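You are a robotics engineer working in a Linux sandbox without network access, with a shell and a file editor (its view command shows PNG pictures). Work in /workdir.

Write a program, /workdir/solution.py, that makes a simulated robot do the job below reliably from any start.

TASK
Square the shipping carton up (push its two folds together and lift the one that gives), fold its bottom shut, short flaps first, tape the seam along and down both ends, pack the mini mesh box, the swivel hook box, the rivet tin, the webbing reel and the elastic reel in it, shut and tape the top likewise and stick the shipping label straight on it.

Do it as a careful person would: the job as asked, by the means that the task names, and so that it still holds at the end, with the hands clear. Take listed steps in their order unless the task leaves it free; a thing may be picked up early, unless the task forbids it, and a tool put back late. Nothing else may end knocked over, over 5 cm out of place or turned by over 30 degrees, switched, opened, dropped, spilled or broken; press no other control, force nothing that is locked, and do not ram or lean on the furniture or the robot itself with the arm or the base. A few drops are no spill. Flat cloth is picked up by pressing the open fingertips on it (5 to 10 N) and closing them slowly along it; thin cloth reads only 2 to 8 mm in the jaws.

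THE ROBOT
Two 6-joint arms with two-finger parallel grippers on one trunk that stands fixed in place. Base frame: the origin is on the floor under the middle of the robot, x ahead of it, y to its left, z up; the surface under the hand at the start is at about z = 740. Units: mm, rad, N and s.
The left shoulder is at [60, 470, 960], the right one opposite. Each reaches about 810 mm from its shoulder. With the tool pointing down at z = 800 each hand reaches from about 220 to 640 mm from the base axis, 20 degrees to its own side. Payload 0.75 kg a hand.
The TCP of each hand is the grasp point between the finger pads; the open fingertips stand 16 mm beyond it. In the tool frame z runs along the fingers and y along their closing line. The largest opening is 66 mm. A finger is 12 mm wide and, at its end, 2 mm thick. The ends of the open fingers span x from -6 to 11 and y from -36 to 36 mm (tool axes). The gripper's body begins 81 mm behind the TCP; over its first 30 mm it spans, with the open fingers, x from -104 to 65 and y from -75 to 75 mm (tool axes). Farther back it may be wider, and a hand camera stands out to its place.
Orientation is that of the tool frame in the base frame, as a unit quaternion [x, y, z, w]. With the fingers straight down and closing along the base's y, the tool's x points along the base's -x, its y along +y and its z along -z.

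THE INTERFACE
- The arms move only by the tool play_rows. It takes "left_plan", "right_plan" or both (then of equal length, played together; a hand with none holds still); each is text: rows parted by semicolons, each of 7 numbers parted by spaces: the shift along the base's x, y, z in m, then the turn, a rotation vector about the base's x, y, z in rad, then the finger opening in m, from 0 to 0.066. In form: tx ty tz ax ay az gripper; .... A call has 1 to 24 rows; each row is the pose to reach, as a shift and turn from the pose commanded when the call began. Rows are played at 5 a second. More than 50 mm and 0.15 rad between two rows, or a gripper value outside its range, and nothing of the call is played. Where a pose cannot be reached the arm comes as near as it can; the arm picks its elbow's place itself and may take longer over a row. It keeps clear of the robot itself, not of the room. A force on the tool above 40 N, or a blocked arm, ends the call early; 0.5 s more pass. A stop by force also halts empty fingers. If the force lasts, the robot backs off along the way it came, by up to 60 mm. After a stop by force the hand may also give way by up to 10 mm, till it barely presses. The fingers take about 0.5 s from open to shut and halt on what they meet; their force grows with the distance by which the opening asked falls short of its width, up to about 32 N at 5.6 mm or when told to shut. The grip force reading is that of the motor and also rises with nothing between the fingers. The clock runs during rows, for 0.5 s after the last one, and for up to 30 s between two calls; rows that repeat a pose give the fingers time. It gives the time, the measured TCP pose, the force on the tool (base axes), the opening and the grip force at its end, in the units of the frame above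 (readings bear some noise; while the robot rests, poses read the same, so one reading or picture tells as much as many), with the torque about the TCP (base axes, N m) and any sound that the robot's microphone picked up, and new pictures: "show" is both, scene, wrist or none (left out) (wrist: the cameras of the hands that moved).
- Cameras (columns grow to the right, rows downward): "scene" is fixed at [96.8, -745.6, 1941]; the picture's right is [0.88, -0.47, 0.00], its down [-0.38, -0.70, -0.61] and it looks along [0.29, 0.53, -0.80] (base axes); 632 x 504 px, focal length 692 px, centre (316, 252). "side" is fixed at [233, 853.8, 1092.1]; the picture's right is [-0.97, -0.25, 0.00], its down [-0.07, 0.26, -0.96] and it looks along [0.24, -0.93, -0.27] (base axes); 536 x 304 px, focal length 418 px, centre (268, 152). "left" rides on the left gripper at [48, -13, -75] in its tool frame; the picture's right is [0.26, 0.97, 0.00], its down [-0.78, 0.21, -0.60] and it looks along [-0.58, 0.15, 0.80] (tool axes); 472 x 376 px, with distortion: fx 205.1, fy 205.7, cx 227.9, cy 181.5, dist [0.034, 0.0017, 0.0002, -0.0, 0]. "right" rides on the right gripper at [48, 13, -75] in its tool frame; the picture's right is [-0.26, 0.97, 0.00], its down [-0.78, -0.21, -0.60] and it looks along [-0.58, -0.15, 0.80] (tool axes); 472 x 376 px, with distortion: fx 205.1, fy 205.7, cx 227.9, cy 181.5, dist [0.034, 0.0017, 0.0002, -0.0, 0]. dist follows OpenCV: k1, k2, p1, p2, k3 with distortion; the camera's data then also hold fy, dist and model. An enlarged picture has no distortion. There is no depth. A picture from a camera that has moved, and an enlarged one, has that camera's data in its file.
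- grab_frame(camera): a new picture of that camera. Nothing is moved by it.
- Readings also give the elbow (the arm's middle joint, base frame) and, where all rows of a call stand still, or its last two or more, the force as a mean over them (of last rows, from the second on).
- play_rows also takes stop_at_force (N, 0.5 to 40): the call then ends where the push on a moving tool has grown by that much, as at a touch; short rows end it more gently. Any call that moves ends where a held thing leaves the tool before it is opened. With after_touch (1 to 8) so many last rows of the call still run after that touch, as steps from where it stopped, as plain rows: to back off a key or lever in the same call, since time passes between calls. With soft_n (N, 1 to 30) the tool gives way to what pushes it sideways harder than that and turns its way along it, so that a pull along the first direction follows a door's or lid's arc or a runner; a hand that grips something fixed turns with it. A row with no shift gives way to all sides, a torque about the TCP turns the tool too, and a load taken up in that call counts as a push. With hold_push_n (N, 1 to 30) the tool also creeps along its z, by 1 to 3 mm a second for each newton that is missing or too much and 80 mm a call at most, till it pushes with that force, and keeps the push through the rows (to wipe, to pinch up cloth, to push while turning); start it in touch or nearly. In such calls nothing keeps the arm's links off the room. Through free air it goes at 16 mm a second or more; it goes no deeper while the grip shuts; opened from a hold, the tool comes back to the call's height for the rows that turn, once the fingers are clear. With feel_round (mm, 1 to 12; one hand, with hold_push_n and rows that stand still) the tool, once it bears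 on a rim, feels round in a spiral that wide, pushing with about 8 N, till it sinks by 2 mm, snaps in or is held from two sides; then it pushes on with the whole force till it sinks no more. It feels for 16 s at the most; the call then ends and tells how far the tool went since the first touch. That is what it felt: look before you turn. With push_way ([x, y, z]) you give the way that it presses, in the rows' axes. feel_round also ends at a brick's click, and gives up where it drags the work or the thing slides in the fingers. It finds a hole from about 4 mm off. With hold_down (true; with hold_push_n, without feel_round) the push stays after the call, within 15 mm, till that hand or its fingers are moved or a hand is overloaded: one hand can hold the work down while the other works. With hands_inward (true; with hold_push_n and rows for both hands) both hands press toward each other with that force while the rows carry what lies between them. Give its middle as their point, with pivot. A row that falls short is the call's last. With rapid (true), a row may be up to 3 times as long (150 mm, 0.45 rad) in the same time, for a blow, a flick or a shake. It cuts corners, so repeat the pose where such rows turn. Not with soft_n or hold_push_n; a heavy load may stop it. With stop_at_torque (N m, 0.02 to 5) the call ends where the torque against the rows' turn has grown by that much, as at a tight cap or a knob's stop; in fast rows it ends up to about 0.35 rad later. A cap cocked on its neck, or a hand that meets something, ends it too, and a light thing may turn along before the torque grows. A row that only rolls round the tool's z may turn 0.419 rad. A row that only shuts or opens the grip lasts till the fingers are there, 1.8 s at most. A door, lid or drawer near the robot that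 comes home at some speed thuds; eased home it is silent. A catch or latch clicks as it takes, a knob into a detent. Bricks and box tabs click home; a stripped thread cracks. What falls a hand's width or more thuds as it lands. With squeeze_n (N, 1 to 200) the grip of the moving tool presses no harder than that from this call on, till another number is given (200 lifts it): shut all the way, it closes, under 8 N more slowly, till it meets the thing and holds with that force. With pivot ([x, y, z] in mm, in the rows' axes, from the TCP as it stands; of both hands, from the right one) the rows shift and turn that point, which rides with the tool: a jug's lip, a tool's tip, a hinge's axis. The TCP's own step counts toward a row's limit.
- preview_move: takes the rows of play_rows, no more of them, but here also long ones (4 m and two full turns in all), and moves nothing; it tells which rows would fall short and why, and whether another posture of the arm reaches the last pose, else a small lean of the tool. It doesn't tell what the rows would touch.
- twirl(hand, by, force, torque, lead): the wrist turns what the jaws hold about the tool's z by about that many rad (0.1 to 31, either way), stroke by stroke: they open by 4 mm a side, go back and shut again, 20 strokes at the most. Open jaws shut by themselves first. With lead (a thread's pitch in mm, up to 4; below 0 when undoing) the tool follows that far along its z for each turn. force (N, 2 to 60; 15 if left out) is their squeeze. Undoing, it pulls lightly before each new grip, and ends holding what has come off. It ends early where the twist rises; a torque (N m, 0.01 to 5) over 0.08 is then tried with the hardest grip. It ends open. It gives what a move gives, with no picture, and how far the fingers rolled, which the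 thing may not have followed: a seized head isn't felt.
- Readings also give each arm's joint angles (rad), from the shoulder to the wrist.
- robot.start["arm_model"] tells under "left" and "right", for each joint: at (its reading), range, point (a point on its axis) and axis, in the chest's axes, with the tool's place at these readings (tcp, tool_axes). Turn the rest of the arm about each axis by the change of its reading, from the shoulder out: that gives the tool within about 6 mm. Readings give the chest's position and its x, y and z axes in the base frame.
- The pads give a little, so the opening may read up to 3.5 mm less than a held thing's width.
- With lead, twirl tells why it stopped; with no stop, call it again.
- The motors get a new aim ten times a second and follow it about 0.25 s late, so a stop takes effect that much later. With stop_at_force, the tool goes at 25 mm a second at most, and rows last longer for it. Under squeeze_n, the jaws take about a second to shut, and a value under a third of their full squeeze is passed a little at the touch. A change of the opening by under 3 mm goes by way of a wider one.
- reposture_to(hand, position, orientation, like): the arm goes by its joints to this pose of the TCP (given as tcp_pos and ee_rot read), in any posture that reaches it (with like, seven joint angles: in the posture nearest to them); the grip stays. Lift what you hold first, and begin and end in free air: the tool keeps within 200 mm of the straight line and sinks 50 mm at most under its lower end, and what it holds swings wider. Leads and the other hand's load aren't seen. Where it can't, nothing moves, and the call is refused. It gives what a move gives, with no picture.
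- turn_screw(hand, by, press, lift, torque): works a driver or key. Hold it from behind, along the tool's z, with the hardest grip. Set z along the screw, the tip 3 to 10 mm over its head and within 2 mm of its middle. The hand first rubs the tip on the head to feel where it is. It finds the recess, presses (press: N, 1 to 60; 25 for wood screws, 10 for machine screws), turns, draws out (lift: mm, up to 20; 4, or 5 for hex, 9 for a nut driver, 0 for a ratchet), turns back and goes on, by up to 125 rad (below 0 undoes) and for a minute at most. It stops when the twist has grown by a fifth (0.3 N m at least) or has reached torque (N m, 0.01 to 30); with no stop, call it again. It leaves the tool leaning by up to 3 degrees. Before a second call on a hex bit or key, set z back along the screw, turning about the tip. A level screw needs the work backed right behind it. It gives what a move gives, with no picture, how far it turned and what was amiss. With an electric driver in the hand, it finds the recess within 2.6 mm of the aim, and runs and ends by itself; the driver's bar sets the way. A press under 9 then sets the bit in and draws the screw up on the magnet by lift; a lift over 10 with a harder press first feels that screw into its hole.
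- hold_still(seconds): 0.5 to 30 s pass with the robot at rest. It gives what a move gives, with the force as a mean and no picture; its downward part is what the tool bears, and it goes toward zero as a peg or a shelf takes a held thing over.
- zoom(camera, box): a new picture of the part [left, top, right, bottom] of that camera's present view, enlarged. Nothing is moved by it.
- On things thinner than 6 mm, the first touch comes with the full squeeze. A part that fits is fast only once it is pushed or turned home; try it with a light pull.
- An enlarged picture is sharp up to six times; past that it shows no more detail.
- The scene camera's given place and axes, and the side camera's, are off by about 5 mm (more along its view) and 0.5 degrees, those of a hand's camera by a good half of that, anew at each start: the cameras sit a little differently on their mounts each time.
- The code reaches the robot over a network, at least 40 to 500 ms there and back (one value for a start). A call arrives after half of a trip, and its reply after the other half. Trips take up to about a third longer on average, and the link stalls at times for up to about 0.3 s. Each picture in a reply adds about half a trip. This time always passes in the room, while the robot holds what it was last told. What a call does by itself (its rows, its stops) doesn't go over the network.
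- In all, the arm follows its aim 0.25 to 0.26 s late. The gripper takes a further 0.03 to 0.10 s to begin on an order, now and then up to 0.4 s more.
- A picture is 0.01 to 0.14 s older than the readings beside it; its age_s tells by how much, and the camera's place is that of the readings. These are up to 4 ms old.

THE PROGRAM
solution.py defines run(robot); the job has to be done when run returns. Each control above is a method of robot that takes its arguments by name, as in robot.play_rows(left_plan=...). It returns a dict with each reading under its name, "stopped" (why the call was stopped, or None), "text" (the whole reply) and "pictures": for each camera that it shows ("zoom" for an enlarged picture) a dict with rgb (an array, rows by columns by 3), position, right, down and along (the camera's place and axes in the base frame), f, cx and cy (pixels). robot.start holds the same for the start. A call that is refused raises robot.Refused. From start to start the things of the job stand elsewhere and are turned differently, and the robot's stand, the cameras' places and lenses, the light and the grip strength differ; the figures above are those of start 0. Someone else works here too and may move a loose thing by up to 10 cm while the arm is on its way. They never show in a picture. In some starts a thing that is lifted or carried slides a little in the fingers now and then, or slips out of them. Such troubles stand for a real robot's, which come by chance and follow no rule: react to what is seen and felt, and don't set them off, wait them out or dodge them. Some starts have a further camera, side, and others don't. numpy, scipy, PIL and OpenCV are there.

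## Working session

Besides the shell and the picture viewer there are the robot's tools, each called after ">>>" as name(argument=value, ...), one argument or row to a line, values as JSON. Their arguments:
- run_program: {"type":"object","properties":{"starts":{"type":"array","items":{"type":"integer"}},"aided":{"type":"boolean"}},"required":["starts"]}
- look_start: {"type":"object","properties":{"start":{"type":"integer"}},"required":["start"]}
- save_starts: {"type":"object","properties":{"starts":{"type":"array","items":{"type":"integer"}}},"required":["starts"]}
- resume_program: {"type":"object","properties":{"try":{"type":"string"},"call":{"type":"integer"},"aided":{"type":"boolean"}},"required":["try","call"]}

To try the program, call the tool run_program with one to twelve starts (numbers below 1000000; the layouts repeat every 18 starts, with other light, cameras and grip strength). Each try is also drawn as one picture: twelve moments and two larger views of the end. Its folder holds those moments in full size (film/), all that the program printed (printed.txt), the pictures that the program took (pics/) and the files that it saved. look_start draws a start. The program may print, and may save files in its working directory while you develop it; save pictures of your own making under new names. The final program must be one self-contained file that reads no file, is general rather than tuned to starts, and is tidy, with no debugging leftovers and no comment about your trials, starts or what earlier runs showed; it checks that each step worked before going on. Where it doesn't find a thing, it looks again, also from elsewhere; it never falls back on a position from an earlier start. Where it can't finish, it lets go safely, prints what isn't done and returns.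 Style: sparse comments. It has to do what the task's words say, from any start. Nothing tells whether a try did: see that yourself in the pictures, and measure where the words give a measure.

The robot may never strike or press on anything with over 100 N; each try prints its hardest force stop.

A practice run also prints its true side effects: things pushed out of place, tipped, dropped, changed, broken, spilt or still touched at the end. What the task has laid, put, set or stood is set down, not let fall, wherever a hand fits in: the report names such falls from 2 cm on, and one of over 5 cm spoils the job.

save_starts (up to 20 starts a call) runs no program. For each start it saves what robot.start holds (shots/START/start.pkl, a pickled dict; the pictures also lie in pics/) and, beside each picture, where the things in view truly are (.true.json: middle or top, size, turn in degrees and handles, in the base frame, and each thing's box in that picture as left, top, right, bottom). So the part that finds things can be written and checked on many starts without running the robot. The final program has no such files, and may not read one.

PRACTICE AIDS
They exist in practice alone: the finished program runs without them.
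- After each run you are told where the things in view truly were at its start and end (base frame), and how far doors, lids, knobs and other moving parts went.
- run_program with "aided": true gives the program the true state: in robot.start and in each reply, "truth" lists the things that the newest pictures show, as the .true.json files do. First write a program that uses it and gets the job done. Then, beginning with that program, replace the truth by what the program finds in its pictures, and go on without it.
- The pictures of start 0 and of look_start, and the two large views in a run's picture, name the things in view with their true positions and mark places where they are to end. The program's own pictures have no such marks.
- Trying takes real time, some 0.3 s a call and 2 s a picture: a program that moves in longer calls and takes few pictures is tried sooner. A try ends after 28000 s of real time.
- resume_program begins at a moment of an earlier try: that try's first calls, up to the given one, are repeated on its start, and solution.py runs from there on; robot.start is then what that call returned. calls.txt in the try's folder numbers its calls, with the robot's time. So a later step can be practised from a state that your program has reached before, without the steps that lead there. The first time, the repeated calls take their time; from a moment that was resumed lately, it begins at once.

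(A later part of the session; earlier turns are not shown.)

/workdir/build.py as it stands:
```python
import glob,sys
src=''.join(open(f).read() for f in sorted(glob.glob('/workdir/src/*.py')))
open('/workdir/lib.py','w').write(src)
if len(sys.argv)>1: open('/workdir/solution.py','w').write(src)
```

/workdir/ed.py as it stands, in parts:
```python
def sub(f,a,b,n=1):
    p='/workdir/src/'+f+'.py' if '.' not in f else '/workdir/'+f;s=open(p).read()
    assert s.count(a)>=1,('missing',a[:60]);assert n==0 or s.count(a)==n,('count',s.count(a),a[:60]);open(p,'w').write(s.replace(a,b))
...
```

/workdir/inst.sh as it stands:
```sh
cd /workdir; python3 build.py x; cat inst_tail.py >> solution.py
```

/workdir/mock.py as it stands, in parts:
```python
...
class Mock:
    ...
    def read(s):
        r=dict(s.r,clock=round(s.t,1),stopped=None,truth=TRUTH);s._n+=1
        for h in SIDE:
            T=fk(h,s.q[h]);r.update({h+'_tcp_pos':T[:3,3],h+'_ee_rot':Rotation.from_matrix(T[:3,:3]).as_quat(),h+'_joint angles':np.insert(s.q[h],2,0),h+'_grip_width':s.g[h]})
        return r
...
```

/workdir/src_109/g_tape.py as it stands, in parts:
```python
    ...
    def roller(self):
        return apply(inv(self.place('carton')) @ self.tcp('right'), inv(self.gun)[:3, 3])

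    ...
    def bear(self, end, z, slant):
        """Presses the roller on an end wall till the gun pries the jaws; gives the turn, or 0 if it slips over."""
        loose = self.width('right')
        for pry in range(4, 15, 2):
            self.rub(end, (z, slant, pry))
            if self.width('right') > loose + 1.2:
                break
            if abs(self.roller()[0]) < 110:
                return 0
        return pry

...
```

```bash
cd /workdir && python3 - <<'E'
from ed import sub
sub('src/g_tape.py',"            if abs(self.roller()[0]) < 110:\n","            if end < 0 and self.roller()[0] > -110:\n")
E
awk '$1>=1305 && $1<=1400' runs/109_start181/log.txt | cut -c1-220; echo; awk '$1>=660 && $1<=720' runs/109_start185/log.txt | cut -c1-200; echo; grep -h "set down\|set_down" runs/109_start*/log.txt | cut -c1-140 | head -70
```

```text
1305    tape [1. 1. 1.]
1323 !! STOP stopped in row 16 (right hand): the arm was blocked (hand on something outside); the comma | label:2157 take_label:2212 | [(array([ 671., -328.,  850.]), array([-5., -2.,  0.]))]
1340    seat (array([-14.,   1.]), np.float64(6.3))

675 !! play Slipped the swivel hook box has slipped out of the hand | pack:2013 transfer:2021 pick:2065
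720    weak swivel hook box 0.50 | see_packed:2124 _found:2288
720       packed swivel hook box [-85.  -7.]

      set down from 769 to 755
      set down from 769 to 751
      set down from 773 to 754
      set down from 805 to 789
      set down from 815 to 802
      set down from 769 to 756
      set down from 770 to 747
      set down from 774 to 757
      set down from 803 to 790
      set down from 816 to 801
      set down from 771 to 755
      set down from 768 to 751
      set down from 773 to 755
      set down from 805 to 787
      set down from 817 to 800
      set down from 770 to 756
      set down from 765 to 750
      set down from 771 to 756
      set down from 805 to 792
      set down from 816 to 799
      set down from 770 to 754
      set down from 768 to 748
      set down from 773 to 753
      set down from 804 to 787
      set down from 817 to 799
      set down from 769 to 757
      set down from 769 to 752
      set down from 771 to 757
      set down from 803 to 792
      set down from 817 to 803
      set down from 770 to 756
      set down from 769 to 751
      set down from 771 to 757
      set down from 803 to 791
      set down from 816 to 803
      set down from 769 to 753
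      set down from 768 to 750
      set down from 771 to 754
      set down from 803 to 788
      set down from 816 to 802
      set down from 770 to 754
      set down from 768 to 753
      set down from 771 to 757
      set down from 803 to 789
      set down from 816 to 800
      set down from 770 to 753
      set down from 769 to 750
      set down from 771 to 756
      set down from 804 to 786
      set down from 816 to 797
      set down from 769 to 752
      set down from 769 to 751
      set down from 773 to 755
      set down from 803 to 789
      set down from 815 to 801
      set down from 769 to 754
      set down from 770 to 751
      set down from 773 to 755
      set down from 804 to 788
      set down from 814 to 801
```

```bash
cd /workdir && cat src/h_pack.py src/z_run.py
```

```text
    # ------------------------------------------------------------ packing

    def pack(self):
        T = self.place('kit')
        del self.obstacles['kit']
        self.expect('tray', T, LOOSE)
        self.mind('tray')
        for name, p in KIT.items():
            self.expect(name, T @ pose([*p, 4]), LOOSE)
            self.mind(name)
        self.park('right')
        for name in PACKING:
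            self.transfer(name)
            self.stow(name)
        self.see_carton(near=-40, far=-40, left=0, right=0)

    def transfer(self, name):
        """Takes the thing into the carton; where it slips out on the way, picks it up again."""
        for _ in range(4):
            try:
                self.pick(name)
                return self.put(name)
            except Slipped:
                T = self.tcp('left')
                inside = clearance([T[:3, 3]], (self.place('carton'), [120, 85, 300])) < 0
                self.expect(name, flat(*T[:2, 3], heading(T), PACKING[name][6] if inside else 743), LOOSE)
                self.move(left=up(T, max(940 - T[2, 3], 0)), gl=66, squeeze_n=200)
                if inside:
                    return self.see_packed(name, 90, 90)
                self.seek(name, 'left', turn=90 * ('box' in name), spread=loose_item(name))
        raise Failed('the %s keeps slipping out of the hand' % name)

    def pick(self, name):
        width, height, depth, tilt = PACKING[name][:4]
        others = [box for n, box in self.obstacles.items() if n in KIT and n != name]
        fingers = np.vstack(open_fingers(66))

        def paths(T):
            p = apply(T, [0, 0, height - depth])
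            home = unit(shoulder('left') - p)[:2]
            turns = heading(T) + np.linspace(0, 2 * np.pi, 2 if 'box' in name else 16, endpoint=False)
            G = max([within_reach(p, turn, tilt) for turn in turns if np.cos(turn - np.arctan2(*home[::-1])) > -.01],
                    key=lambda G: min([8] + [clearance(apply(G, fingers), box) for box in others]) + G[:2, 0] @ home)
            above, high = (within_reach(p + z * Z, heading(G), tilt) for z in (110, 190))
            return dict(left=[above, G, high])

        def bias(places, expected=self.place(name)[:2, 3]):
            taken = sum(norm(places - T[:2, 3], axis=1) < 35 for T, half in others)
            return .1 * (norm(places - expected, axis=1) < 15) - taken

        for _ in range(4):
            ways = self.approach(name, paths, turn=90 * ('box' in name), bias=bias, spread=loose_item(name))
            _, G, high = ways['left']
            self.move(left=back(G, 45))
            self.settle(left=back(G, 45))
            self.move(left=G, step=15)
            if close(G, self.tcp('left'), 10, .1):
                self.settle(left=G)
                self.move(gl=0, hold=4, squeeze_n=20, press=SIDE)
            if -10 < self.width('left') - width < 3:
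                del self.obstacles[name]
                self.watch('left', name)
                self.picked = G
                self.carry('left', shape=apply(inv(G), self.shape(name).edges[:, 0] - height * Z))
                self.move(left=[back(G, 50), high])
                return
            self.move(gl=66, hold=3)
            self.move(left=back(G, 70))
        raise Failed('the %s cannot be gripped' % name)

    def reaching_in(self, u, v, z, tilt):
        K = self.place('carton')
        return within_reach(apply(K, [u, v, z - K[2, 3]]), heading(K) + np.pi / 2, tilt)

    def expect_packed(self, name, u, v):
        K = self.place('carton')
        self.expect(name, K @ flat(u, v, np.pi / 2, PACKING[name][6] - K[2, 3]), LOOSE)

    def put(self, name):
        _, height, depth, tilt, u, v, floor = PACKING[name]
        low = floor + height - depth
        way = [self.reaching_in(x, v, z, tilt) for x, z in ((-5, 970), (-5, 935), (u / 2, 860), (u, low + 14))]
        self.swing('left', way[0], way[1:])
        self.move(left=way[1:], step=18)
        self.settle(left=way[-1])
        self.set_down()
        self.move(left=back(self.goal['left'], depth + 14), step=7)
        self.expect_packed(name, u, v)

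    def set_down(self):
        """Lowers the held thing the last 14 mm or so, till it bears on its place, and lets go."""
        self.move(left=up(self.goal['left'], -10), step=5, press=SIDE)
        self.move(fl=-2 * Z, hold=11, hold_push_n=3, push_way=[0, 0, -1])
        self.move(gl=66, fl=0, hold=3, squeeze_n=200)
        self.carry('left')

    def stow(self, name):
        """Pushes the low things on to the carton's ends, and sees that the thing lies in its place."""
        width, height, depth, tilt, end, _, floor = PACKING[name]
        for _ in range(3):
            u, v = apply(inv(self.place('carton')), self.place(name)[:3, 3])[:2]
            side, v = np.sign(end), np.clip(v, -31, 31)
            if end:
                behind = np.clip(u - side * (width / 2 + 16), -36, 36)
                if self.tcp('left')[2, 3] > 900:
                    self.move(left=self.reaching_in(0, v, 860, tilt), gl=0)
                self.move(left=self.reaching_in(behind, v, floor + height + 14, tilt), gl=0, hold=2)
                self.move(left=[self.reaching_in(x, v, floor + 10, tilt) for x in (behind, 20 * side)], step=10)
                self.move(gl=66, hold=3)
                self.move(left=self.reaching_in(10 * side, v, floor + 50, tilt), step=15)
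                self.expect_packed(name, 83 * side, v)
            if self.tcp('left')[2, 3] < 900:
                self.move(left=[self.reaching_in(x, v, z, tilt) for x, z in ((0, 860), (-5, 960))])
            self.see_packed(name, 25, 20)
            if not end or side * apply(inv(self.place('carton')), self.place(name)[:3, 3])[0] > 62:
                return
        raise Failed('the %s does not go to its place in the carton' % name)

    def see_packed(self, name, span, turn):
        for v, tilt, wider in ((15, 3, 0), (31, 0, 15), (-10, 8, 50), (15, 3, 70)):
            self.move(left=self.reaching_in(-5, v, 960, tilt), gl=66, hold=1)
            views = [self.view('left')]
            self.find('carton', views, 25, 4, least=.62)
            if self.find(name, views, span + wider, turn * ('box' in name), loose_item(name)):
                del self.obstacles[name]
                return
        raise Failed('the %s is not to be seen in the carton' % name)

    def return_tray(self):
        if apart(self.place('tray'), self.home['tray'])[0] < 15:
            return
        rim = oblong(220, 270, 6).mean(1)
        goal = next(T for T in (shift(self.home['tray'], y * Y) for y in range(0, 200, 5))
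                    if clearance(apply(T, rim), self.obstacles['carton']) > 4)
        for _ in range(3):
            self.slide('tray', goal)
            if close(self.place('tray'), goal, 15, .2):
                return
        raise Failed('the tray is not back in its place')

    # ------------------------------------------------------------ labelling

    def label(self):
        K = self.place('carton')
        S, hang = K @ pose([-10, -42, 4], Rz(np.pi)), pose(R=Ry(rad(49)))

        def laying(angle, grasp, z=0):
            return S @ pose([57 - 106 * np.cos(rad(angle)), 0, 106 * np.sin(rad(angle)) + z]) @ grasp

        def way(grasp):
            return [laying(49, grasp, 40), laying(49, grasp), laying(4, grasp)]

        def pressing(x, z):
            return S @ touch([x, 0, z], Z, lean(30, 180), -Y)

        for _ in range(3):
            grasp = self.take_label(way)
            self.carry('right', shape=apply(inv(grasp) @ hang, lattice([0, -38, 0], [100, 38, 0])))
            self.swing('right', way(grasp)[0], way(grasp)[1:])
            seat = self.see_label(self.tcp('right') @ inv(grasp) @ hang)
            if seat is not None:
                break
            self.carry('right')
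        else:
            raise Failed('the label cannot be taken')
        grasp = hang @ inv(seat) @ inv(hang) @ grasp
        self.settle(right=laying(49, grasp, 15))
        self.move(right=[laying(angle, grasp) for angle in (49, 35, 20, 10, 4)], step=8)
        self.swing('left', pressing(20, 70), [pressing(20, 0)])
        self.move(left=pressing(20, 10), gl=44)
        self.move(fl=-6 * Z, hold=8, hold_push_n=5, push_way=[0, 0, -1], hold_down=True)
        self.move(right=laying(4, grasp, 4), gr=10, hold=3)
        free = shift(laying(4, grasp, 6), -30 * S[:3, 0])
        self.move(right=free, step=6)
        self.carry('right')
        self.move(right=[shift(free, 45 * Z - 60 * K[:3, 1]), shift(free, [-95, -200, 95])])
        for x in (-45, -15, 48):
            self.move(left=up(self.tcp('left'), 18), fl=0)
            self.move(left=[pressing(x, 22), pressing(x, 7)])
            self.move(fl=-6 * Z, hold=6, hold_push_n=5, push_way=[0, 0, -1])
        self.move(left=up(self.tcp('left'), 90), fl=0)
        self.obstacles['feeder'] = self.obstacles['label']
        self.expect('label', S, LOOSE)
        with self.noting():
            self.park('left')
            self.seek('label', 'right', span=40)
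            if not close(S, self.place('label'), 30, rad(8)):
                raise Failed('the label is not straight')

    def take_label(self, later):
        """Pinches the label's free end; gives how the hand holds it."""
        def path(skew):
            L = self.place('label')
            T = L @ pose([-41, 0, -3]) @ pinch(skew)
            peeling = [shift(T, x * L[:3, 0] + z * Z) for x, z in ((-5, 20), (10, 55), (20, 130))]
            return [up(back(T, 60), 80), back(T, 40), T, *peeling]

        def worth(skew):
            room = min(clearance(apply(T, PALM), self.obstacles['gun']) for T in path(skew))
            easy = min(comfort('right', path(skew)), comfort('right', later(pinch(skew))), .2)
            return easy + min(room - 6, 0) / 50 - abs(skew) / 1000

        self.seek('label', 'right', [(10, 50, 260, 0), *LOOKS])
        skew = max(range(-45, 46, 5), key=worth)
        way = path(skew)
        self.swing('right', way[0], way[1:])
        self.move(right=way[1], gr=30)
        self.settle(right=way[1])
        self.move(right=way[2], step=10)
        self.settle(right=way[2])
        self.move(gr=0, hold=5, press=SIDE)
        self.move(right=way[3:], step=8)
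        return pinch(skew)

    def see_label(self, L):
        """How the label in the hand is shifted and turned from the pose L; None where the hand is empty."""
        for how in ((-50, 50, 260, 0), (-80, 45, 280, 0)):
            view = self.look('left', apply(L, 43 * X), *how)
            self.expect('held label', L, [0] * 6)
            if self.find('held label', [view], 0, spread=[5, 5, 3, 3, 3, 5], least=.55):
                D = inv(L) @ self.place('held label')
                return flat(*D[:2, 3], heading(D), 0)

    # ------------------------------------------------------------ ending

    def leave(self, h):
        """Sets down what the hand holds and takes it out of the way."""
        self.rest()
        name = self.holding.get(h, [None])[0]
        if name == 'tape gun':
            self.lay_gun(self.place('carton'))
        elif name in KIT:
            self.move(left=up(self.goal[h], max(970 - self.goal[h][2, 3], 0)))
            self.swing(h, up(self.picked, 110), [self.picked])
            self.move(left=up(self.picked, 14), step=18)
            self.set_down()
        self.go(h, grip=66, hold=2, squeeze_n=200)
        self.go(h, up(back(self.goal[h], 30), 50 * (self.goal[h][2, 3] < 1000)), step=20)
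        self.park(h)


def run(robot):
    job = Job(robot)
    steps = job.steps()
    try:
        while steps:
            steps[0][1]()
            del steps[0]
        print('Finished, but %s.' % ' and '.join(job.faults) if job.faults else 'The carton is packed and labelled.')
    except Exception as trouble:
        print('Stopped: %s. Not done: %s.' % (trouble, ', '.join(what for what, _ in steps)))
    for h in SIDE:
            job.leave(h)
```

```bash
cd /workdir && sed -n 2205,2216p solution.py; ls runs/109_start181; grep -n "blocked" runs/109_start181/calls.txt | cut -c1-300; tail -75 runs/109_start181/calls.txt | head -30 | cut -c1-200; tail -20 runs/109_start181/printed.txt
```

```text
        way = path(skew)
        self.swing('right', way[0], way[1:])
        self.move(right=way[1], gr=30)
        self.settle(right=way[1])
        self.move(right=way[2], step=10)
        self.settle(right=way[2])
        self.move(gr=0, hold=5, press=SIDE)
        self.move(right=way[3:], step=8)
        return pinch(skew)

    def see_label(self, L):
        """How the label in the hand is shifted and turned from the pose L; None where the hand is empty."""
calls.txt
film
film.png
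log.txt
pics
printed.txt
solution.py
716 1286.0 s grab_frame
717 1290.7 s play_rows
718 1291.6 s play_rows
719 1291.7 s grab_frame
720 1294.3 s play_rows
721 1295.2 s play_rows
722 1295.3 s grab_frame
723 1296.3 s grab_frame
724 1296.5 s grab_frame
725 1299.5 s play_rows
726 1300.5 s play_rows
727 1300.5 s grab_frame
728 1303.7 s play_rows
729 1304.7 s play_rows
730 1304.8 s grab_frame
731 1308.4 s play_rows
732 1309.4 s play_rows
733 1309.4 s grab_frame
734 1314.0 s play_rows
735 1315.2 s play_rows
736 1315.9 s play_rows
737 1317.3 s play_rows
738 1319.2 s play_rows
739 1322.9 s play_rows
740 1327.4 s play_rows
741 1331.8 s play_rows
742 1335.9 s play_rows
743 1339.1 s play_rows
744 1340.1 s play_rows
745 1340.1 s grab_frame
The carton is packed and labelled.
```

```bash
cd /workdir && grep -h "STOP" runs/10[5-9]_start*/log.txt | cut -c1-260; ls runs/109_start181/pics | tail -24 | tr '\n' ' '; ls runs/109_start181/film
```

```text
698 !! STOP stopped in row 1 (left hand): the force on the tool passed its limit at 45 N (the readings | pack:2013 transfer:2021 pick:2057 | [(array([462., 323., 785.]), array([-2.,  1.,  5.]))]
1164 !! STOP stopped in row 1 (right hand): the force on the tool passed its limit at 40 N (the reading | label:2154 take_label:2208 | [(array([ 596., -285.,  839.]), array([-2., -1.,  9.]))]
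94 !! STOP stopped in row 4 (left hand): the force on the tool passed its limit at 43 N (the readings | make_room:1250 slide:1278 | [(array([372., 455., 759.]), array([-1., -0.,  6.]))]
1323 !! STOP stopped in row 16 (right hand): the arm was blocked (hand on something outside); the comma | label:2157 take_label:2212 | [(array([ 671., -328.,  850.]), array([-5., -2.,  0.]))]
776_right.json 776_right.png 779_left.json 779_left.png 782_right.json 782_right.png 783_left.json 783_left.png 784_right.json 784_right.png 787_left.json 787_left.png 791_right.json 791_right.png 794_right.json 794_right.png 806_left.json 806_left.png 830_right.json 830_right.png 833_left.json 833_left.png 846_left.json 846_left.png 00_0s.png
01_55s.png
02_89s.png
03_143s.png
04_237s.png
05_328s.png
06_508s.png
07_664s.png
08_817s.png
09_1005s.png
10_1176s.png
11_1415s.png
```

```bash
cd /workdir && python3 - <<'E'
import cv2,numpy as np
d='runs/109_start181/pics/'
ims=[cv2.imread(d+f+'.png') for f in ('794_right','806_left','830_right')]
cv2.imwrite('m.png',cv2.resize(np.hstack(ims),None,fx=1.3,fy=1.3,interpolation=cv2.INTER_CUBIC))
E
grep -h "seat" runs/10[79]_start*/log.txt | cut -c1-100; sed -n 1,400p src/b_motion.py | grep -n "def go" ; awk '/def go/,/def settle/' src/b_motion.py
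```

```text
1221    seat (array([ 2., -1.]), np.float64(-0.3))
1257    seat (array([ 2., -2.]), np.float64(-0.6))
1186    seat (array([-3., -0.]), np.float64(-0.7))
1294    seat (array([2., 5.]), np.float64(0.9))
1484    seat (array([-2.,  1.]), np.float64(-1.0))
1173    seat (array([-0.,  2.]), np.float64(-0.6))
1302    seat (array([-1.,  2.]), np.float64(0.2))
1188    seat (array([0., 2.]), np.float64(0.1))
1200    seat (array([ 0., -1.]), np.float64(1.4))
1185    seat (array([ 0., -0.]), np.float64(0.5))
1626    seat (array([-2.,  1.]), np.float64(-0.6))
1229    seat (array([1., 1.]), np.float64(-0.7))
1265    seat (array([4., 2.]), np.float64(0.4))
1340    seat (array([-14.,   1.]), np.float64(6.3))
1276    seat (array([-2., -2.]), np.float64(0.1))
1326    seat (array([ 1., -0.]), np.float64(2.0))
1188    seat (array([ 0., -1.]), np.float64(-0.4))
1450    seat (array([-3., -1.]), np.float64(1.4))
1527    seat (array([ 1., -0.]), np.float64(-0.6))
1177    seat (array([1., 1.]), np.float64(-0.4))
1209    seat (array([-5.,  1.]), np.float64(-0.2))
190:    def go(self, h, path=None, grip=None, force=None, **options):
    def go(self, h, path=None, grip=None, force=None, **options):
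        return self.move(**{h: path, 'g' + h[0]: grip, 'f' + h[0]: force}, **options)

    def anchor(self, h, before):
        """Takes the commanded pose anew from the readings, as relative moves drift."""
        q = self.reading(h)
        band, sag, aim = friction(h, q), self.sag(h, q, self.force[h]), ik(h, self.cmd[h], q)
        drag = self.drag[h] if aim is None else np.clip((aim - sag - q) / band, -1, 1)
        slid = (np.abs(self.drag[h]) == 1) & (np.abs(q - before) > .004)
        self.drag[h] = np.where(slid, self.drag[h], drag)
        self.cmd[h], self.goal[h] = fk(h, q + self.drag[h] * band + sag), self.tcp(h)

    def settle(self, left=None, right=None, tol=1.8, tries=3, **options):
```

View /workdir/m.png

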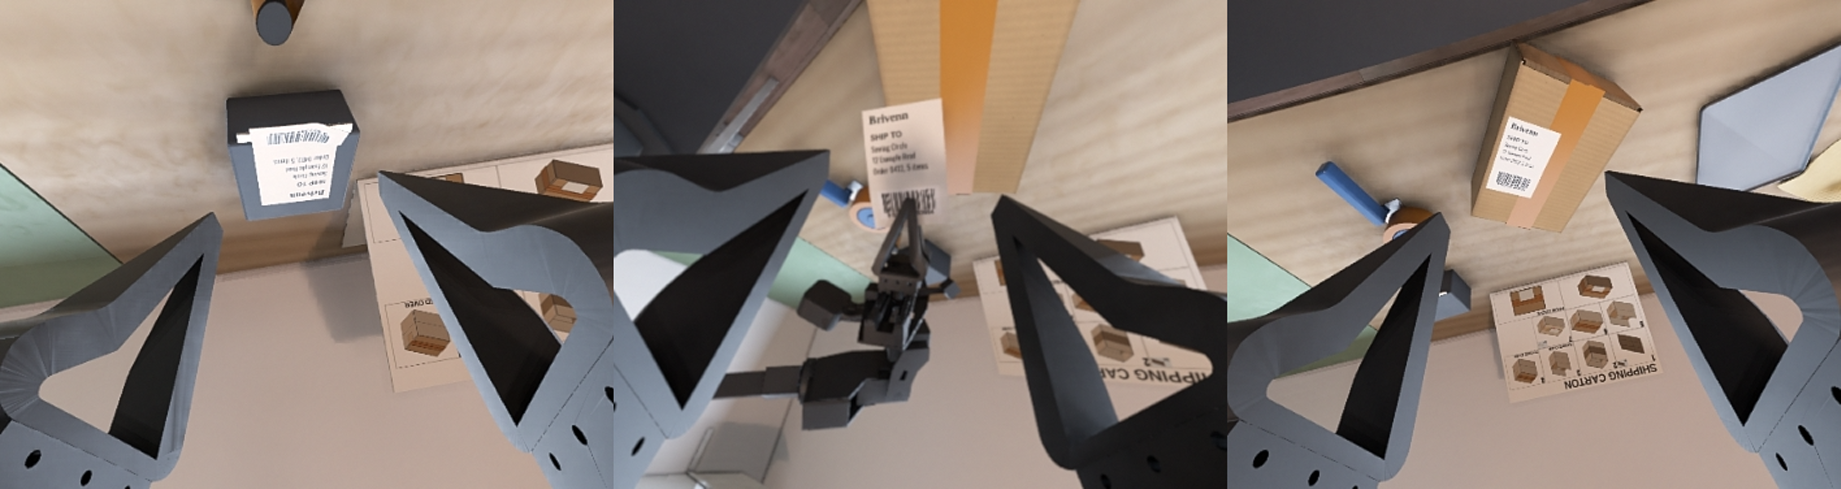

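```bash
cd /workdir && sh inst.sh && python3 -c "import ast;ast.parse(open('solution.py').read())" && grep -n "end < 0 and" solution.py
```

```text
1933:            if end < 0 and self.roller()[0] > -110:
2306:_wrap(Job, 'rub', lambda s, r, end, *st: end < 0 and st[0][0] < -40 and '      rub %s g %.1f roller %s' % (st[-1], s.width('right'), s.roller().round()))
```

>>> run_program(
  starts=[189,190,191,192,193,194,195,196,197,198,199,200],
)

```text
start 189: the program ran to its end; ended at 1318 s after 717 calls; force stops 0; side effects: none; picture: runs/110_start189/film.png
truly, at the start (base frame, mm): shipping carton middle [473.0, 58.0, 742.0], turned -86.0 degrees; mini mesh box middle [523.0, 319.0, 762.0], turned -92.0 degrees; shipping carton inside top [428.0, 55.0, 828.0], turned -86.0 degrees; swivel hook box middle [440.0, 368.0, 757.0], turned -92.0 degrees; rivet tin middle [436.0, 266.0, 756.0], turned -92.0 degrees; webbing reel middle [354.0, 376.0, 759.0], turned -92.0 degrees; elastic reel middle [349.0, 276.0, 765.0], turned -92.0 degrees; shipping label middle [671.0, -377.0, 815.0], turned -62.0 degrees; shipping carton back bottom flap middle [391.0, -118.0, 752.0], turned to 0.0 degrees (shut 90.0, open 0.0); shipping carton right bottom flap middle [397.0, -153.0, 745.0], turned to -0.0 degrees (shut 90.0, open 0.0); shipping carton front bottom flap middle [379.0, 52.0, 742.0], turned to 0.0 degrees (shut 90.0, open 0.0); shipping carton back wall middle [484.0, -111.0, 752.0], turned to 178.0 degrees (shut 90.0, open 0.0); shipping carton left bottom flap middle [380.0, 87.0, 749.0], turned to 0.0 degrees (shut 90.0, open 0.0); shipping carton left wall middle [470.0, 93.0, 749.0], turned to 2.0 degrees (shut 90.0, open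 0.0); picking tray middle [433.0, 323.0, 746.0], turned -92.0 degrees; shipping carton back top flap middle [578.0, -105.0, 752.0], turned to 0.0 degrees (shut 90.0, open 0.0)
truly, at the end (base frame, mm): shipping carton middle [298.0, -76.0, 792.0], turned 146.0 degrees; mini mesh box middle [345.0, 1.0, 761.0], turned -126.0 degrees; shipping carton inside top [347.0, -4.0, 748.0], turned 146.0 degrees; swivel hook box middle [269.0, 33.0, 760.0], turned 59.0 degrees; rivet tin middle [407.0, -59.0, 759.0], turned 167.0 degrees; webbing reel middle [327.0, -27.0, 794.0], turned 145.0 degrees; elastic reel middle [363.0, 21.0, 800.0], turned 167.0 degrees; shipping label middle [319.0, -36.0, 845.0], turned 56.0 degrees; blue tape gun middle [436.0, -320.0, 769.0], turned 5.0 degrees; picking tray middle [438.0, 324.0, 746.0], turned -93.0 degrees; shipping carton left top flap middle [411.0, -48.0, 839.0], turned to 89.9 degrees (shut 90.0, open 0.0); shipping carton back top flap middle [370.0, 33.0, 843.0], turned to 90.1 degrees (shut 90.0, open 0.0); shipping carton front top flap middle [322.0, -40.0, 843.0], turned to 90.2 degrees (shut 90.0, open 0.0); shipping carton back wall middle [394.0, 69.0, 792.0], turned to 90.8 degrees (shut 90.0, open 0.0); shipping carton right top flap middle [281.0, 41.0, 839.0], turned to 89.9 degrees (shut 90.0, open 0.0); shipping carton left wall middle [447.0, -72.0, 792.0], turned to 89.2 degrees (shut 90.0, open 0.0)
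truly, parts that move: shipping carton back bottom flap turns from 90 (shut) to 0 (open) degrees: 0 at the start, -2.3 to 90.3 on the way, 90 at the end; shipping carton right bottom flap turns from 90 (shut) to 0 (open) degrees: -0 at the start, -0 to 144.1 on the way, 89.7 at the end; shipping carton front bottom flap turns from 90 (shut) to 0 (open) degrees: 0 at the start, -1.4 to 90.3 on the way, 90 at the end; shipping carton back wall turns from 90 (shut) to 0 (open) degrees: 178 at the start, 45 to 178 on the way, 90.8 at the end; shipping carton left bottom flap turns from 90 (shut) to 0 (open) degrees: 0 at the start, 0 to 145.7 on the way, 89.7 at the end; shipping carton left wall turns from 90 (shut) to 0 (open) degrees: 2 at the start, 2 to 135 on the way, 89.2 at the end; shipping carton back top flap turns from 90 (shut) to 0 (open) degrees: 0 at the start, -75.8 to 90.3 on the way, 90.1 at the end; shipping carton left top flap turns from 90 (shut) to 0 (open) degrees: 0 at the start, 0 to 141.3 on the way, 89.9 at the end
The carton is packed and labelled.

start 190: the program ran to its end; ended at 1294 s after 711 calls; force stops 0; side effects: none; picture: runs/110_start190/film.png
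truly, at the start (base frame, mm): shipping carton middle [385.0, 102.0, 742.0], turned -102.0 degrees; mini mesh box middle [605.0, 254.0, 762.0], turned 180.0 degrees; shipping carton inside top [341.0, 111.0, 828.0], turned -102.0 degrees; swivel hook box middle [650.0, 339.0, 757.0], turned 180.0 degrees; rivet tin middle [548.0, 339.0, 756.0], turned 180.0 degrees; webbing reel middle [655.0, 426.0, 759.0], turned 180.0 degrees; elastic reel middle [555.0, 426.0, 765.0], turned 180.0 degrees; shipping label middle [607.0, -333.0, 815.0], turned -76.0 degrees; shipping carton back wall middle [349.0, -64.0, 752.0], turned to 178.0 degrees (shut 90.0, open 0.0); shipping carton right wall middle [342.0, -99.0, 745.0], turned to 2.0 degrees (shut 90.0, open 0.0); shipping carton back bottom flap middle [258.0, -45.0, 752.0], turned to 0.0 degrees (shut 90.0, open 0.0); shipping carton back top flap middle [441.0, -84.0, 752.0], turned to 0.0 degrees (shut 90.0, open 0.0); shipping carton right bottom flap middle [254.0, -80.0, 745.0], turned to -0.0 degrees (shut 90.0, open 0.0); navy mesh sample middle [309.0, 705.0, 757.0]; shipping carton front bottom flap middle [293.0, 122.0, 742.0], turned to 0.0 degrees (shut 90.0, open 0.0); shipping carton left wall middle [392.0, 136.0, 749.0], turned to 2.0 degrees (shut 90.0, open 0.0)
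truly, at the end (base frame, mm): shipping carton middle [301.0, -78.0, 792.0], turned 144.0 degrees; mini mesh box middle [353.0, -3.0, 761.0], turned 54.0 degrees; shipping carton inside top [352.0, -7.0, 748.0], turned 144.0 degrees; swivel hook box middle [278.0, 30.0, 760.0], turned 59.0 degrees; rivet tin middle [413.0, -61.0, 759.0], turned 56.0 degrees; webbing reel middle [331.0, -31.0, 794.0], turned 54.0 degrees; elastic reel middle [367.0, 18.0, 800.0], turned 55.0 degrees; shipping label middle [325.0, -40.0, 845.0], turned 54.0 degrees; blue tape gun middle [353.0, -299.0, 769.0], turned -19.0 degrees; shipping carton left top flap middle [415.0, -53.0, 839.0], turned to 90.0 degrees (shut 90.0, open 0.0); shipping carton front top flap middle [326.0, -43.0, 843.0], turned to 90.2 degrees (shut 90.0, open 0.0); shipping carton right top flap middle [287.0, 40.0, 839.0], turned to 90.0 degrees (shut 90.0, open 0.0); shipping carton back top flap middle [376.0, 30.0, 843.0], turned to 90.1 degrees (shut 90.0, open 0.0); shipping carton back wall middle [401.0, 65.0, 792.0], turned to 90.8 degrees (shut 90.0, open 0.0); shipping carton left wall middle [450.0, -77.0, 792.0], turned to 89.2 degrees (shut 90.0, open 0.0); shipping carton right wall middle [252.0, 65.0, 792.0], turned to 89.2 degrees (shut 90.0, open 0.0)
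truly, parts that move: shipping carton back wall turns from 90 (shut) to 0 (open) degrees: 178 at the start, 45 to 178 on the way, 90.8 at the end; shipping carton right wall turns from 90 (shut) to 0 (open) degrees: 2 at the start, 2 to 135 on the way, 89.2 at the end; shipping carton back bottom flap turns from 90 (shut) to 0 (open) degrees: 0 at the start, -1.7 to 90.3 on the way, 90 at the end; shipping carton back top flap turns from 90 (shut) to 0 (open) degrees: 0 at the start, -76.7 to 90.3 on the way, 90.1 at the end; shipping carton right bottom flap turns from 90 (shut) to 0 (open) degrees: -0 at the start, -0 to 142.6 on the way, 89.7 at the end; shipping carton front bottom flap turns from 90 (shut) to 0 (open) degrees: 0 at the start, -1.4 to 90.3 on the way, 90 at the end; shipping carton left wall turns from 90 (shut) to 0 (open) degrees: 2 at the start, 2 to 135 on the way, 89.2 at the end; shipping carton left bottom flap turns from 90 (shut) to 0 (open) degrees: 0 at the start, 0 to 146.2 on the way, 89.7 at the end
The carton is packed and labelled.

start 191: the program ran to its end; ended at 1455 s after 690 calls; force stops 0; side effects: none; picture: runs/110_start191/film.png
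truly, at the start (base frame, mm): shipping carton middle [464.0, 30.0, 742.0], turned -93.0 degrees; mini mesh box middle [733.0, 327.0, 762.0], turned -110.0 degrees; shipping carton inside top [419.0, 33.0, 828.0], turned -93.0 degrees; swivel hook box middle [669.0, 398.0, 757.0], turned -110.0 degrees; rivet tin middle [634.0, 302.0, 756.0], turned -110.0 degrees; webbing reel middle [589.0, 432.0, 759.0], turned -110.0 degrees; elastic reel middle [555.0, 338.0, 765.0], turned -110.0 degrees; shipping label middle [672.0, -343.0, 815.0], turned -126.0 degrees; shipping carton back bottom flap middle [360.0, -134.0, 752.0], turned to 0.0 degrees (shut 90.0, open 0.0); shipping carton right bottom flap middle [362.0, -170.0, 745.0], turned to -0.0 degrees (shut 90.0, open 0.0); shipping carton back wall middle [454.0, -140.0, 752.0], turned to 178.0 degrees (shut 90.0, open 0.0); shipping carton front bottom flap middle [370.0, 35.0, 742.0], turned to 0.0 degrees (shut 90.0, open 0.0); shipping carton left bottom flap middle [376.0, 70.0, 749.0], turned to 0.0 degrees (shut 90.0, open 0.0); shipping carton left wall middle [465.0, 65.0, 749.0], turned to 2.0 degrees (shut 90.0, open 0.0); shipping carton back top flap middle [548.0, -145.0, 752.0], turned to 0.0 degrees (shut 90.0, open 0.0); shipping carton right top flap middle [542.0, -180.0, 745.0], turned to -0.0 degrees (shut 90.0, open 0.0)
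truly, at the end (base frame, mm): shipping carton middle [317.0, -78.0, 792.0], turned 148.0 degrees; mini mesh box middle [363.0, -4.0, 761.0], turned 57.0 degrees; shipping carton inside top [362.0, -4.0, 748.0], turned 148.0 degrees; swivel hook box middle [285.0, 27.0, 760.0], turned 61.0 degrees; rivet tin middle [426.0, -57.0, 759.0], turned 146.0 degrees; webbing reel middle [346.0, -29.0, 794.0], turned 125.0 degrees; elastic reel middle [378.0, 23.0, 800.0], turned 147.0 degrees; shipping label middle [335.0, -36.0, 845.0], turned 58.0 degrees; blue tape gun middle [416.0, -353.0, 769.0], turned 4.0 degrees; shipping carton front top flap middle [339.0, -41.0, 843.0], turned to 90.2 degrees (shut 90.0, open 0.0); shipping carton back top flap middle [383.0, 34.0, 843.0], turned to 90.1 degrees (shut 90.0, open 0.0); shipping carton left top flap middle [428.0, -45.0, 839.0], turned to 89.9 degrees (shut 90.0, open 0.0); shipping carton back wall middle [406.0, 71.0, 792.0], turned to 90.8 degrees (shut 90.0, open 0.0); shipping carton left wall middle [465.0, -68.0, 792.0], turned to 89.2 degrees (shut 90.0, open 0.0); picking tray middle [651.0, 362.0, 746.0], turned -110.0 degrees; shipping carton front bottom flap middle [339.0, -41.0, 742.0], turned to 90.0 degrees (shut 90.0, open 0.0)
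truly, parts that move: shipping carton back bottom flap turns from 90 (shut) to 0 (open) degrees: 0 at the start, -1.4 to 90.3 on the way, 90 at the end; shipping carton right bottom flap turns from 90 (shut) to 0 (open) degrees: -0 at the start, -0 to 140.6 on the way, 89.7 at the end; shipping carton back wall turns from 90 (shut) to 0 (open) degrees: 178 at the start, 45 to 178 on the way, 90.8 at the end; shipping carton front bottom flap turns from 90 (shut) to 0 (open) degrees: 0 at the start, -1.5 to 90.3 on the way, 90 at the end; shipping carton left bottom flap turns from 90 (shut) to 0 (open) degrees: 0 at the start, 0 to 146.1 on the way, 89.7 at the end; shipping carton left wall turns from 90 (shut) to 0 (open) degrees: 2 at the start, 2 to 135 on the way, 89.2 at the end; shipping carton back top flap turns from 90 (shut) to 0 (open) degrees: 0 at the start, -75.6 to 90.3 on the way, 90.1 at the end; shipping carton right top flap turns from 90 (shut) to 0 (open) degrees: -0 at the start, -0 to 139.3 on the way, 89.9 at the end
The carton is packed and labelled.

start 192: the program ran to its end; ended at 1371 s after 683 calls; force stops 0; side effects: none; picture: runs/110_start192/film.png
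truly, at the start (base frame, mm): shipping carton middle [395.0, 143.0, 742.0], turned -76.0 degrees; mini mesh box middle [673.0, 500.0, 762.0], turned 6.0 degrees; shipping carton inside top [352.0, 132.0, 828.0], turned -76.0 degrees; swivel hook box middle [637.0, 411.0, 757.0], turned 6.0 degrees; rivet tin middle [739.0, 421.0, 756.0], turned 6.0 degrees; webbing reel middle [641.0, 324.0, 759.0], turned 6.0 degrees; elastic reel middle [740.0, 334.0, 765.0], turned 6.0 degrees; shipping label middle [640.0, -303.0, 815.0], turned -93.0 degrees; shipping carton back bottom flap middle [346.0, -45.0, 752.0], turned to 0.0 degrees (shut 90.0, open 0.0); shipping carton back wall middle [437.0, -22.0, 752.0], turned to 178.0 degrees (shut 90.0, open 0.0); shipping carton front bottom flap middle [304.0, 120.0, 742.0], turned to 0.0 degrees (shut 90.0, open 0.0); shipping carton left bottom flap middle [299.0, 155.0, 749.0], turned to 0.0 degrees (shut 90.0, open 0.0); shipping carton left wall middle [386.0, 177.0, 749.0], turned to 2.0 degrees (shut 90.0, open 0.0); shipping carton back top flap middle [528.0, 1.0, 752.0], turned to 0.0 degrees (shut 90.0, open 0.0); shipping carton left top flap middle [474.0, 199.0, 749.0], turned to 0.0 degrees (shut 90.0, open 0.0); blue tape gun middle [410.0, -294.0, 769.0], turned 0.0 degrees
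truly, at the end (base frame, mm): shipping carton middle [314.0, -84.0, 792.0], turned 145.0 degrees; mini mesh box middle [364.0, -7.0, 761.0], turned -127.0 degrees; shipping carton inside top [364.0, -13.0, 748.0], turned 145.0 degrees; swivel hook box middle [288.0, 23.0, 760.0], turned -122.0 degrees; rivet tin middle [415.0, -54.0, 759.0], turned -124.0 degrees; webbing reel middle [342.0, -32.0, 794.0], turned -102.0 degrees; elastic reel middle [379.0, 21.0, 800.0], turned -103.0 degrees; shipping label middle [338.0, -44.0, 845.0], turned 55.0 degrees; blue tape gun middle [410.0, -299.0, 769.0], turned -1.0 degrees; shipping carton front top flap middle [338.0, -49.0, 843.0], turned to 90.2 degrees (shut 90.0, open 0.0); shipping carton left top flap middle [427.0, -58.0, 839.0], turned to 89.9 degrees (shut 90.0, open 0.0); shipping carton left wall middle [462.0, -83.0, 792.0], turned to 89.2 degrees (shut 90.0, open 0.0); shipping carton right top flap middle [299.0, 33.0, 839.0], turned to 89.9 degrees (shut 90.0, open 0.0); shipping carton back top flap middle [387.0, 24.0, 843.0], turned to 90.1 degrees (shut 90.0, open 0.0); shipping carton back wall middle [412.0, 59.0, 792.0], turned to 90.8 degrees (shut 90.0, open 0.0); shipping carton right wall middle [263.0, 58.0, 792.0], turned to 89.2 degrees (shut 90.0, open 0.0)
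truly, parts that move: shipping carton back bottom flap turns from 90 (shut) to 0 (open) degrees: 0 at the start, -1.5 to 90.3 on the way, 90 at the end; shipping carton back wall turns from 90 (shut) to 0 (open) degrees: 178 at the start, 45 to 178 on the way, 90.8 at the end; shipping carton front bottom flap turns from 90 (shut) to 0 (open) degrees: 0 at the start, -2.2 to 90.3 on the way, 90 at the end; shipping carton left bottom flap turns from 90 (shut) to 0 (open) degrees: 0 at the start, 0 to 145.6 on the way, 89.7 at the end; shipping carton left wall turns from 90 (shut) to 0 (open) degrees: 2 at the start, 2 to 135 on the way, 89.2 at the end; shipping carton back top flap turns from 90 (shut) to 0 (open) degrees: 0 at the start, -76.3 to 90.3 on the way, 90.1 at the end; shipping carton left top flap turns from 90 (shut) to 0 (open) degrees: 0 at the start, 0 to 141.3 on the way, 89.9 at the end; shipping carton front top flap turns from 90 (shut) to 0 (open) degrees: 0 at the start, -75.5 to 90.3 on the way, 90.2 at the end
The carton is packed and labelled.

start 193: the program ran to its end; ended at 1150 s after 563 calls; force stops 4, the hardest at 56 N; side effects: none; picture: runs/110_start193/film.png
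truly, at the start (base frame, mm): shipping carton middle [465.0, 39.0, 742.0], turned -100.0 degrees; mini mesh box middle [406.0, 343.0, 762.0], turned 97.0 degrees; shipping carton inside top [421.0, 47.0, 828.0], turned -100.0 degrees; swivel hook box middle [496.0, 309.0, 757.0], turned 97.0 degrees; rivet tin middle [484.0, 410.0, 756.0], turned 97.0 degrees; webbing reel middle [583.0, 314.0, 759.0], turned 97.0 degrees; elastic reel middle [571.0, 413.0, 765.0], turned 97.0 degrees; shipping label middle [673.0, -316.0, 815.0], turned -122.0 degrees; shipping carton front bottom flap middle [373.0, 55.0, 742.0], turned to 0.0 degrees (shut 90.0, open 0.0); shipping carton back bottom flap middle [342.0, -112.0, 752.0], turned to 0.0 degrees (shut 90.0, open 0.0); shipping carton left bottom flap middle [383.0, 89.0, 749.0], turned to 0.0 degrees (shut 90.0, open 0.0); shipping carton back wall middle [435.0, -129.0, 752.0], turned to 178.0 degrees (shut 90.0, open 0.0); shipping carton left wall middle [471.0, 73.0, 749.0], turned to 2.0 degrees (shut 90.0, open 0.0); shipping carton front top flap middle [557.0, 22.0, 742.0], turned to 0.0 degrees (shut 90.0, open 0.0); shipping carton back top flap middle [527.0, -145.0, 752.0], turned to 0.0 degrees (shut 90.0, open 0.0); shipping carton left top flap middle [560.0, 57.0, 749.0], turned to 0.0 degrees (shut 90.0, open 0.0)
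truly, at the end (base frame, mm): shipping carton middle [300.0, -70.0, 792.0], turned 145.0 degrees; mini mesh box middle [347.0, 6.0, 761.0], turned 55.0 degrees; shipping carton inside top [350.0, 1.0, 748.0], turned 145.0 degrees; swivel hook box middle [274.0, 40.0, 760.0], turned 60.0 degrees; rivet tin middle [410.0, -52.0, 759.0], turned -11.0 degrees; webbing reel middle [327.0, -22.0, 794.0], turned -12.0 degrees; elastic reel middle [351.0, 34.0, 800.0], turned -36.0 degrees; shipping label middle [673.0, -316.0, 815.0], turned -122.0 degrees; blue tape gun middle [428.0, -378.0, 769.0], turned -4.0 degrees; shipping carton front top flap middle [283.0, -94.0, 875.0], turned to -42.7 degrees (shut 90.0, open 0.0); shipping carton back top flap middle [412.0, 99.0, 875.0], turned to -42.5 degrees (shut 90.0, open 0.0); picking tray middle [475.0, 380.0, 746.0], turned 97.0 degrees; shipping carton right top flap middle [279.0, 53.0, 861.0], turned to 59.4 degrees (shut 90.0, open 0.0); shipping carton left top flap middle [412.0, -44.0, 847.0], turned to 79.2 degrees (shut 90.0, open 0.0); shipping carton back wall middle [396.0, 76.0, 792.0], turned to 92.1 degrees (shut 90.0, open 0.0); shipping carton left wall middle [448.0, -67.0, 792.0], turned to 87.9 degrees (shut 90.0, open 0.0)
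truly, parts that move: shipping carton front bottom flap turns from 90 (shut) to 0 (open) degrees: 0 at the start, -0.3 to 90.3 on the way, 90 at the end; shipping carton back bottom flap turns from 90 (shut) to 0 (open) degrees: 0 at the start, -1.2 to 90.3 on the way, 90 at the end; shipping carton left bottom flap turns from 90 (shut) to 0 (open) degrees: 0 at the start, 0 to 146.1 on the way, 89.7 at the end; shipping carton back wall turns from 90 (shut) to 0 (open) degrees: 178 at the start, 45 to 178 on the way, 92.1 at the end; shipping carton left wall turns from 90 (shut) to 0 (open) degrees: 2 at the start, 2 to 135 on the way, 87.9 at the end; shipping carton front top flap turns from 90 (shut) to 0 (open) degrees: 0 at the start, -76 to 2.2 on the way, -42.7 at the end; shipping carton back top flap turns from 90 (shut) to 0 (open) degrees: 0 at the start, -75.9 to 2.1 on the way, -42.5 at the end; shipping carton left top flap turns from 90 (shut) to 0 (open) degrees: 0 at the start, 0 to 134.4 on the way, 79.2 at the end
Stopped: the short flaps do not stay down. Not done: folding the short top flaps, folding the long top flaps, taping the top, labelling, putting the tray back.

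start 194: the program ran to its end; ended at 1683 s after 781 calls; force stops 0; side effects: none; picture: runs/110_start194/film.png
truly, at the start (base frame, mm): shipping carton middle [484.0, 63.0, 742.0], turned -95.0 degrees; mini mesh box middle [679.0, 328.0, 762.0], turned -102.0 degrees; shipping carton inside top [440.0, 67.0, 828.0], turned -95.0 degrees; swivel hook box middle [606.0, 390.0, 757.0], turned -102.0 degrees; rivet tin middle [584.0, 291.0, 756.0], turned -102.0 degrees; webbing reel middle [522.0, 414.0, 759.0], turned -102.0 degrees; elastic reel middle [501.0, 316.0, 765.0], turned -102.0 degrees; shipping label middle [672.0, -373.0, 815.0], turned -72.0 degrees; shipping carton back bottom flap middle [376.0, -97.0, 752.0], turned to 0.0 degrees (shut 90.0, open 0.0); shipping carton right bottom flap middle [377.0, -133.0, 745.0], turned to -0.0 degrees (shut 90.0, open 0.0); shipping carton back wall middle [469.0, -106.0, 752.0], turned to 178.0 degrees (shut 90.0, open 0.0); shipping carton front bottom flap middle [391.0, 72.0, 742.0], turned to 0.0 degrees (shut 90.0, open 0.0); shipping carton left bottom flap middle [398.0, 106.0, 749.0], turned to 0.0 degrees (shut 90.0, open 0.0); shipping carton left wall middle [488.0, 98.0, 749.0], turned to 2.0 degrees (shut 90.0, open 0.0); shipping carton back top flap middle [563.0, -114.0, 752.0], turned to 0.0 degrees (shut 90.0, open 0.0); shipping carton right top flap middle [556.0, -149.0, 745.0], turned to -0.0 degrees (shut 90.0, open 0.0)
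truly, at the end (base frame, mm): shipping carton middle [312.0, -70.0, 792.0], turned 146.0 degrees; mini mesh box middle [359.0, 1.0, 761.0], turned 55.0 degrees; shipping carton inside top [361.0, 1.0, 748.0], turned 146.0 degrees; swivel hook box middle [283.0, 40.0, 760.0], turned 59.0 degrees; rivet tin middle [425.0, -52.0, 759.0], turned 150.0 degrees; webbing reel middle [339.0, -24.0, 794.0], turned 123.0 degrees; elastic reel middle [375.0, 27.0, 800.0], turned 145.0 degrees; shipping label middle [331.0, -32.0, 845.0], turned 56.0 degrees; blue tape gun middle [442.0, -308.0, 769.0], turned 20.0 degrees; shipping carton right top flap middle [295.0, 47.0, 839.0], turned to 89.9 degrees (shut 90.0, open 0.0); shipping carton back top flap middle [384.0, 39.0, 843.0], turned to 90.1 degrees (shut 90.0, open 0.0); shipping carton back wall middle [408.0, 74.0, 792.0], turned to 90.8 degrees (shut 90.0, open 0.0); shipping carton front top flap middle [336.0, -35.0, 843.0], turned to 90.2 degrees (shut 90.0, open 0.0); shipping carton left top flap middle [425.0, -43.0, 839.0], turned to 89.9 degrees (shut 90.0, open 0.0); shipping carton right wall middle [259.0, 71.0, 792.0], turned to 89.2 degrees (shut 90.0, open 0.0); picking tray middle [596.0, 351.0, 746.0], turned -102.0 degrees
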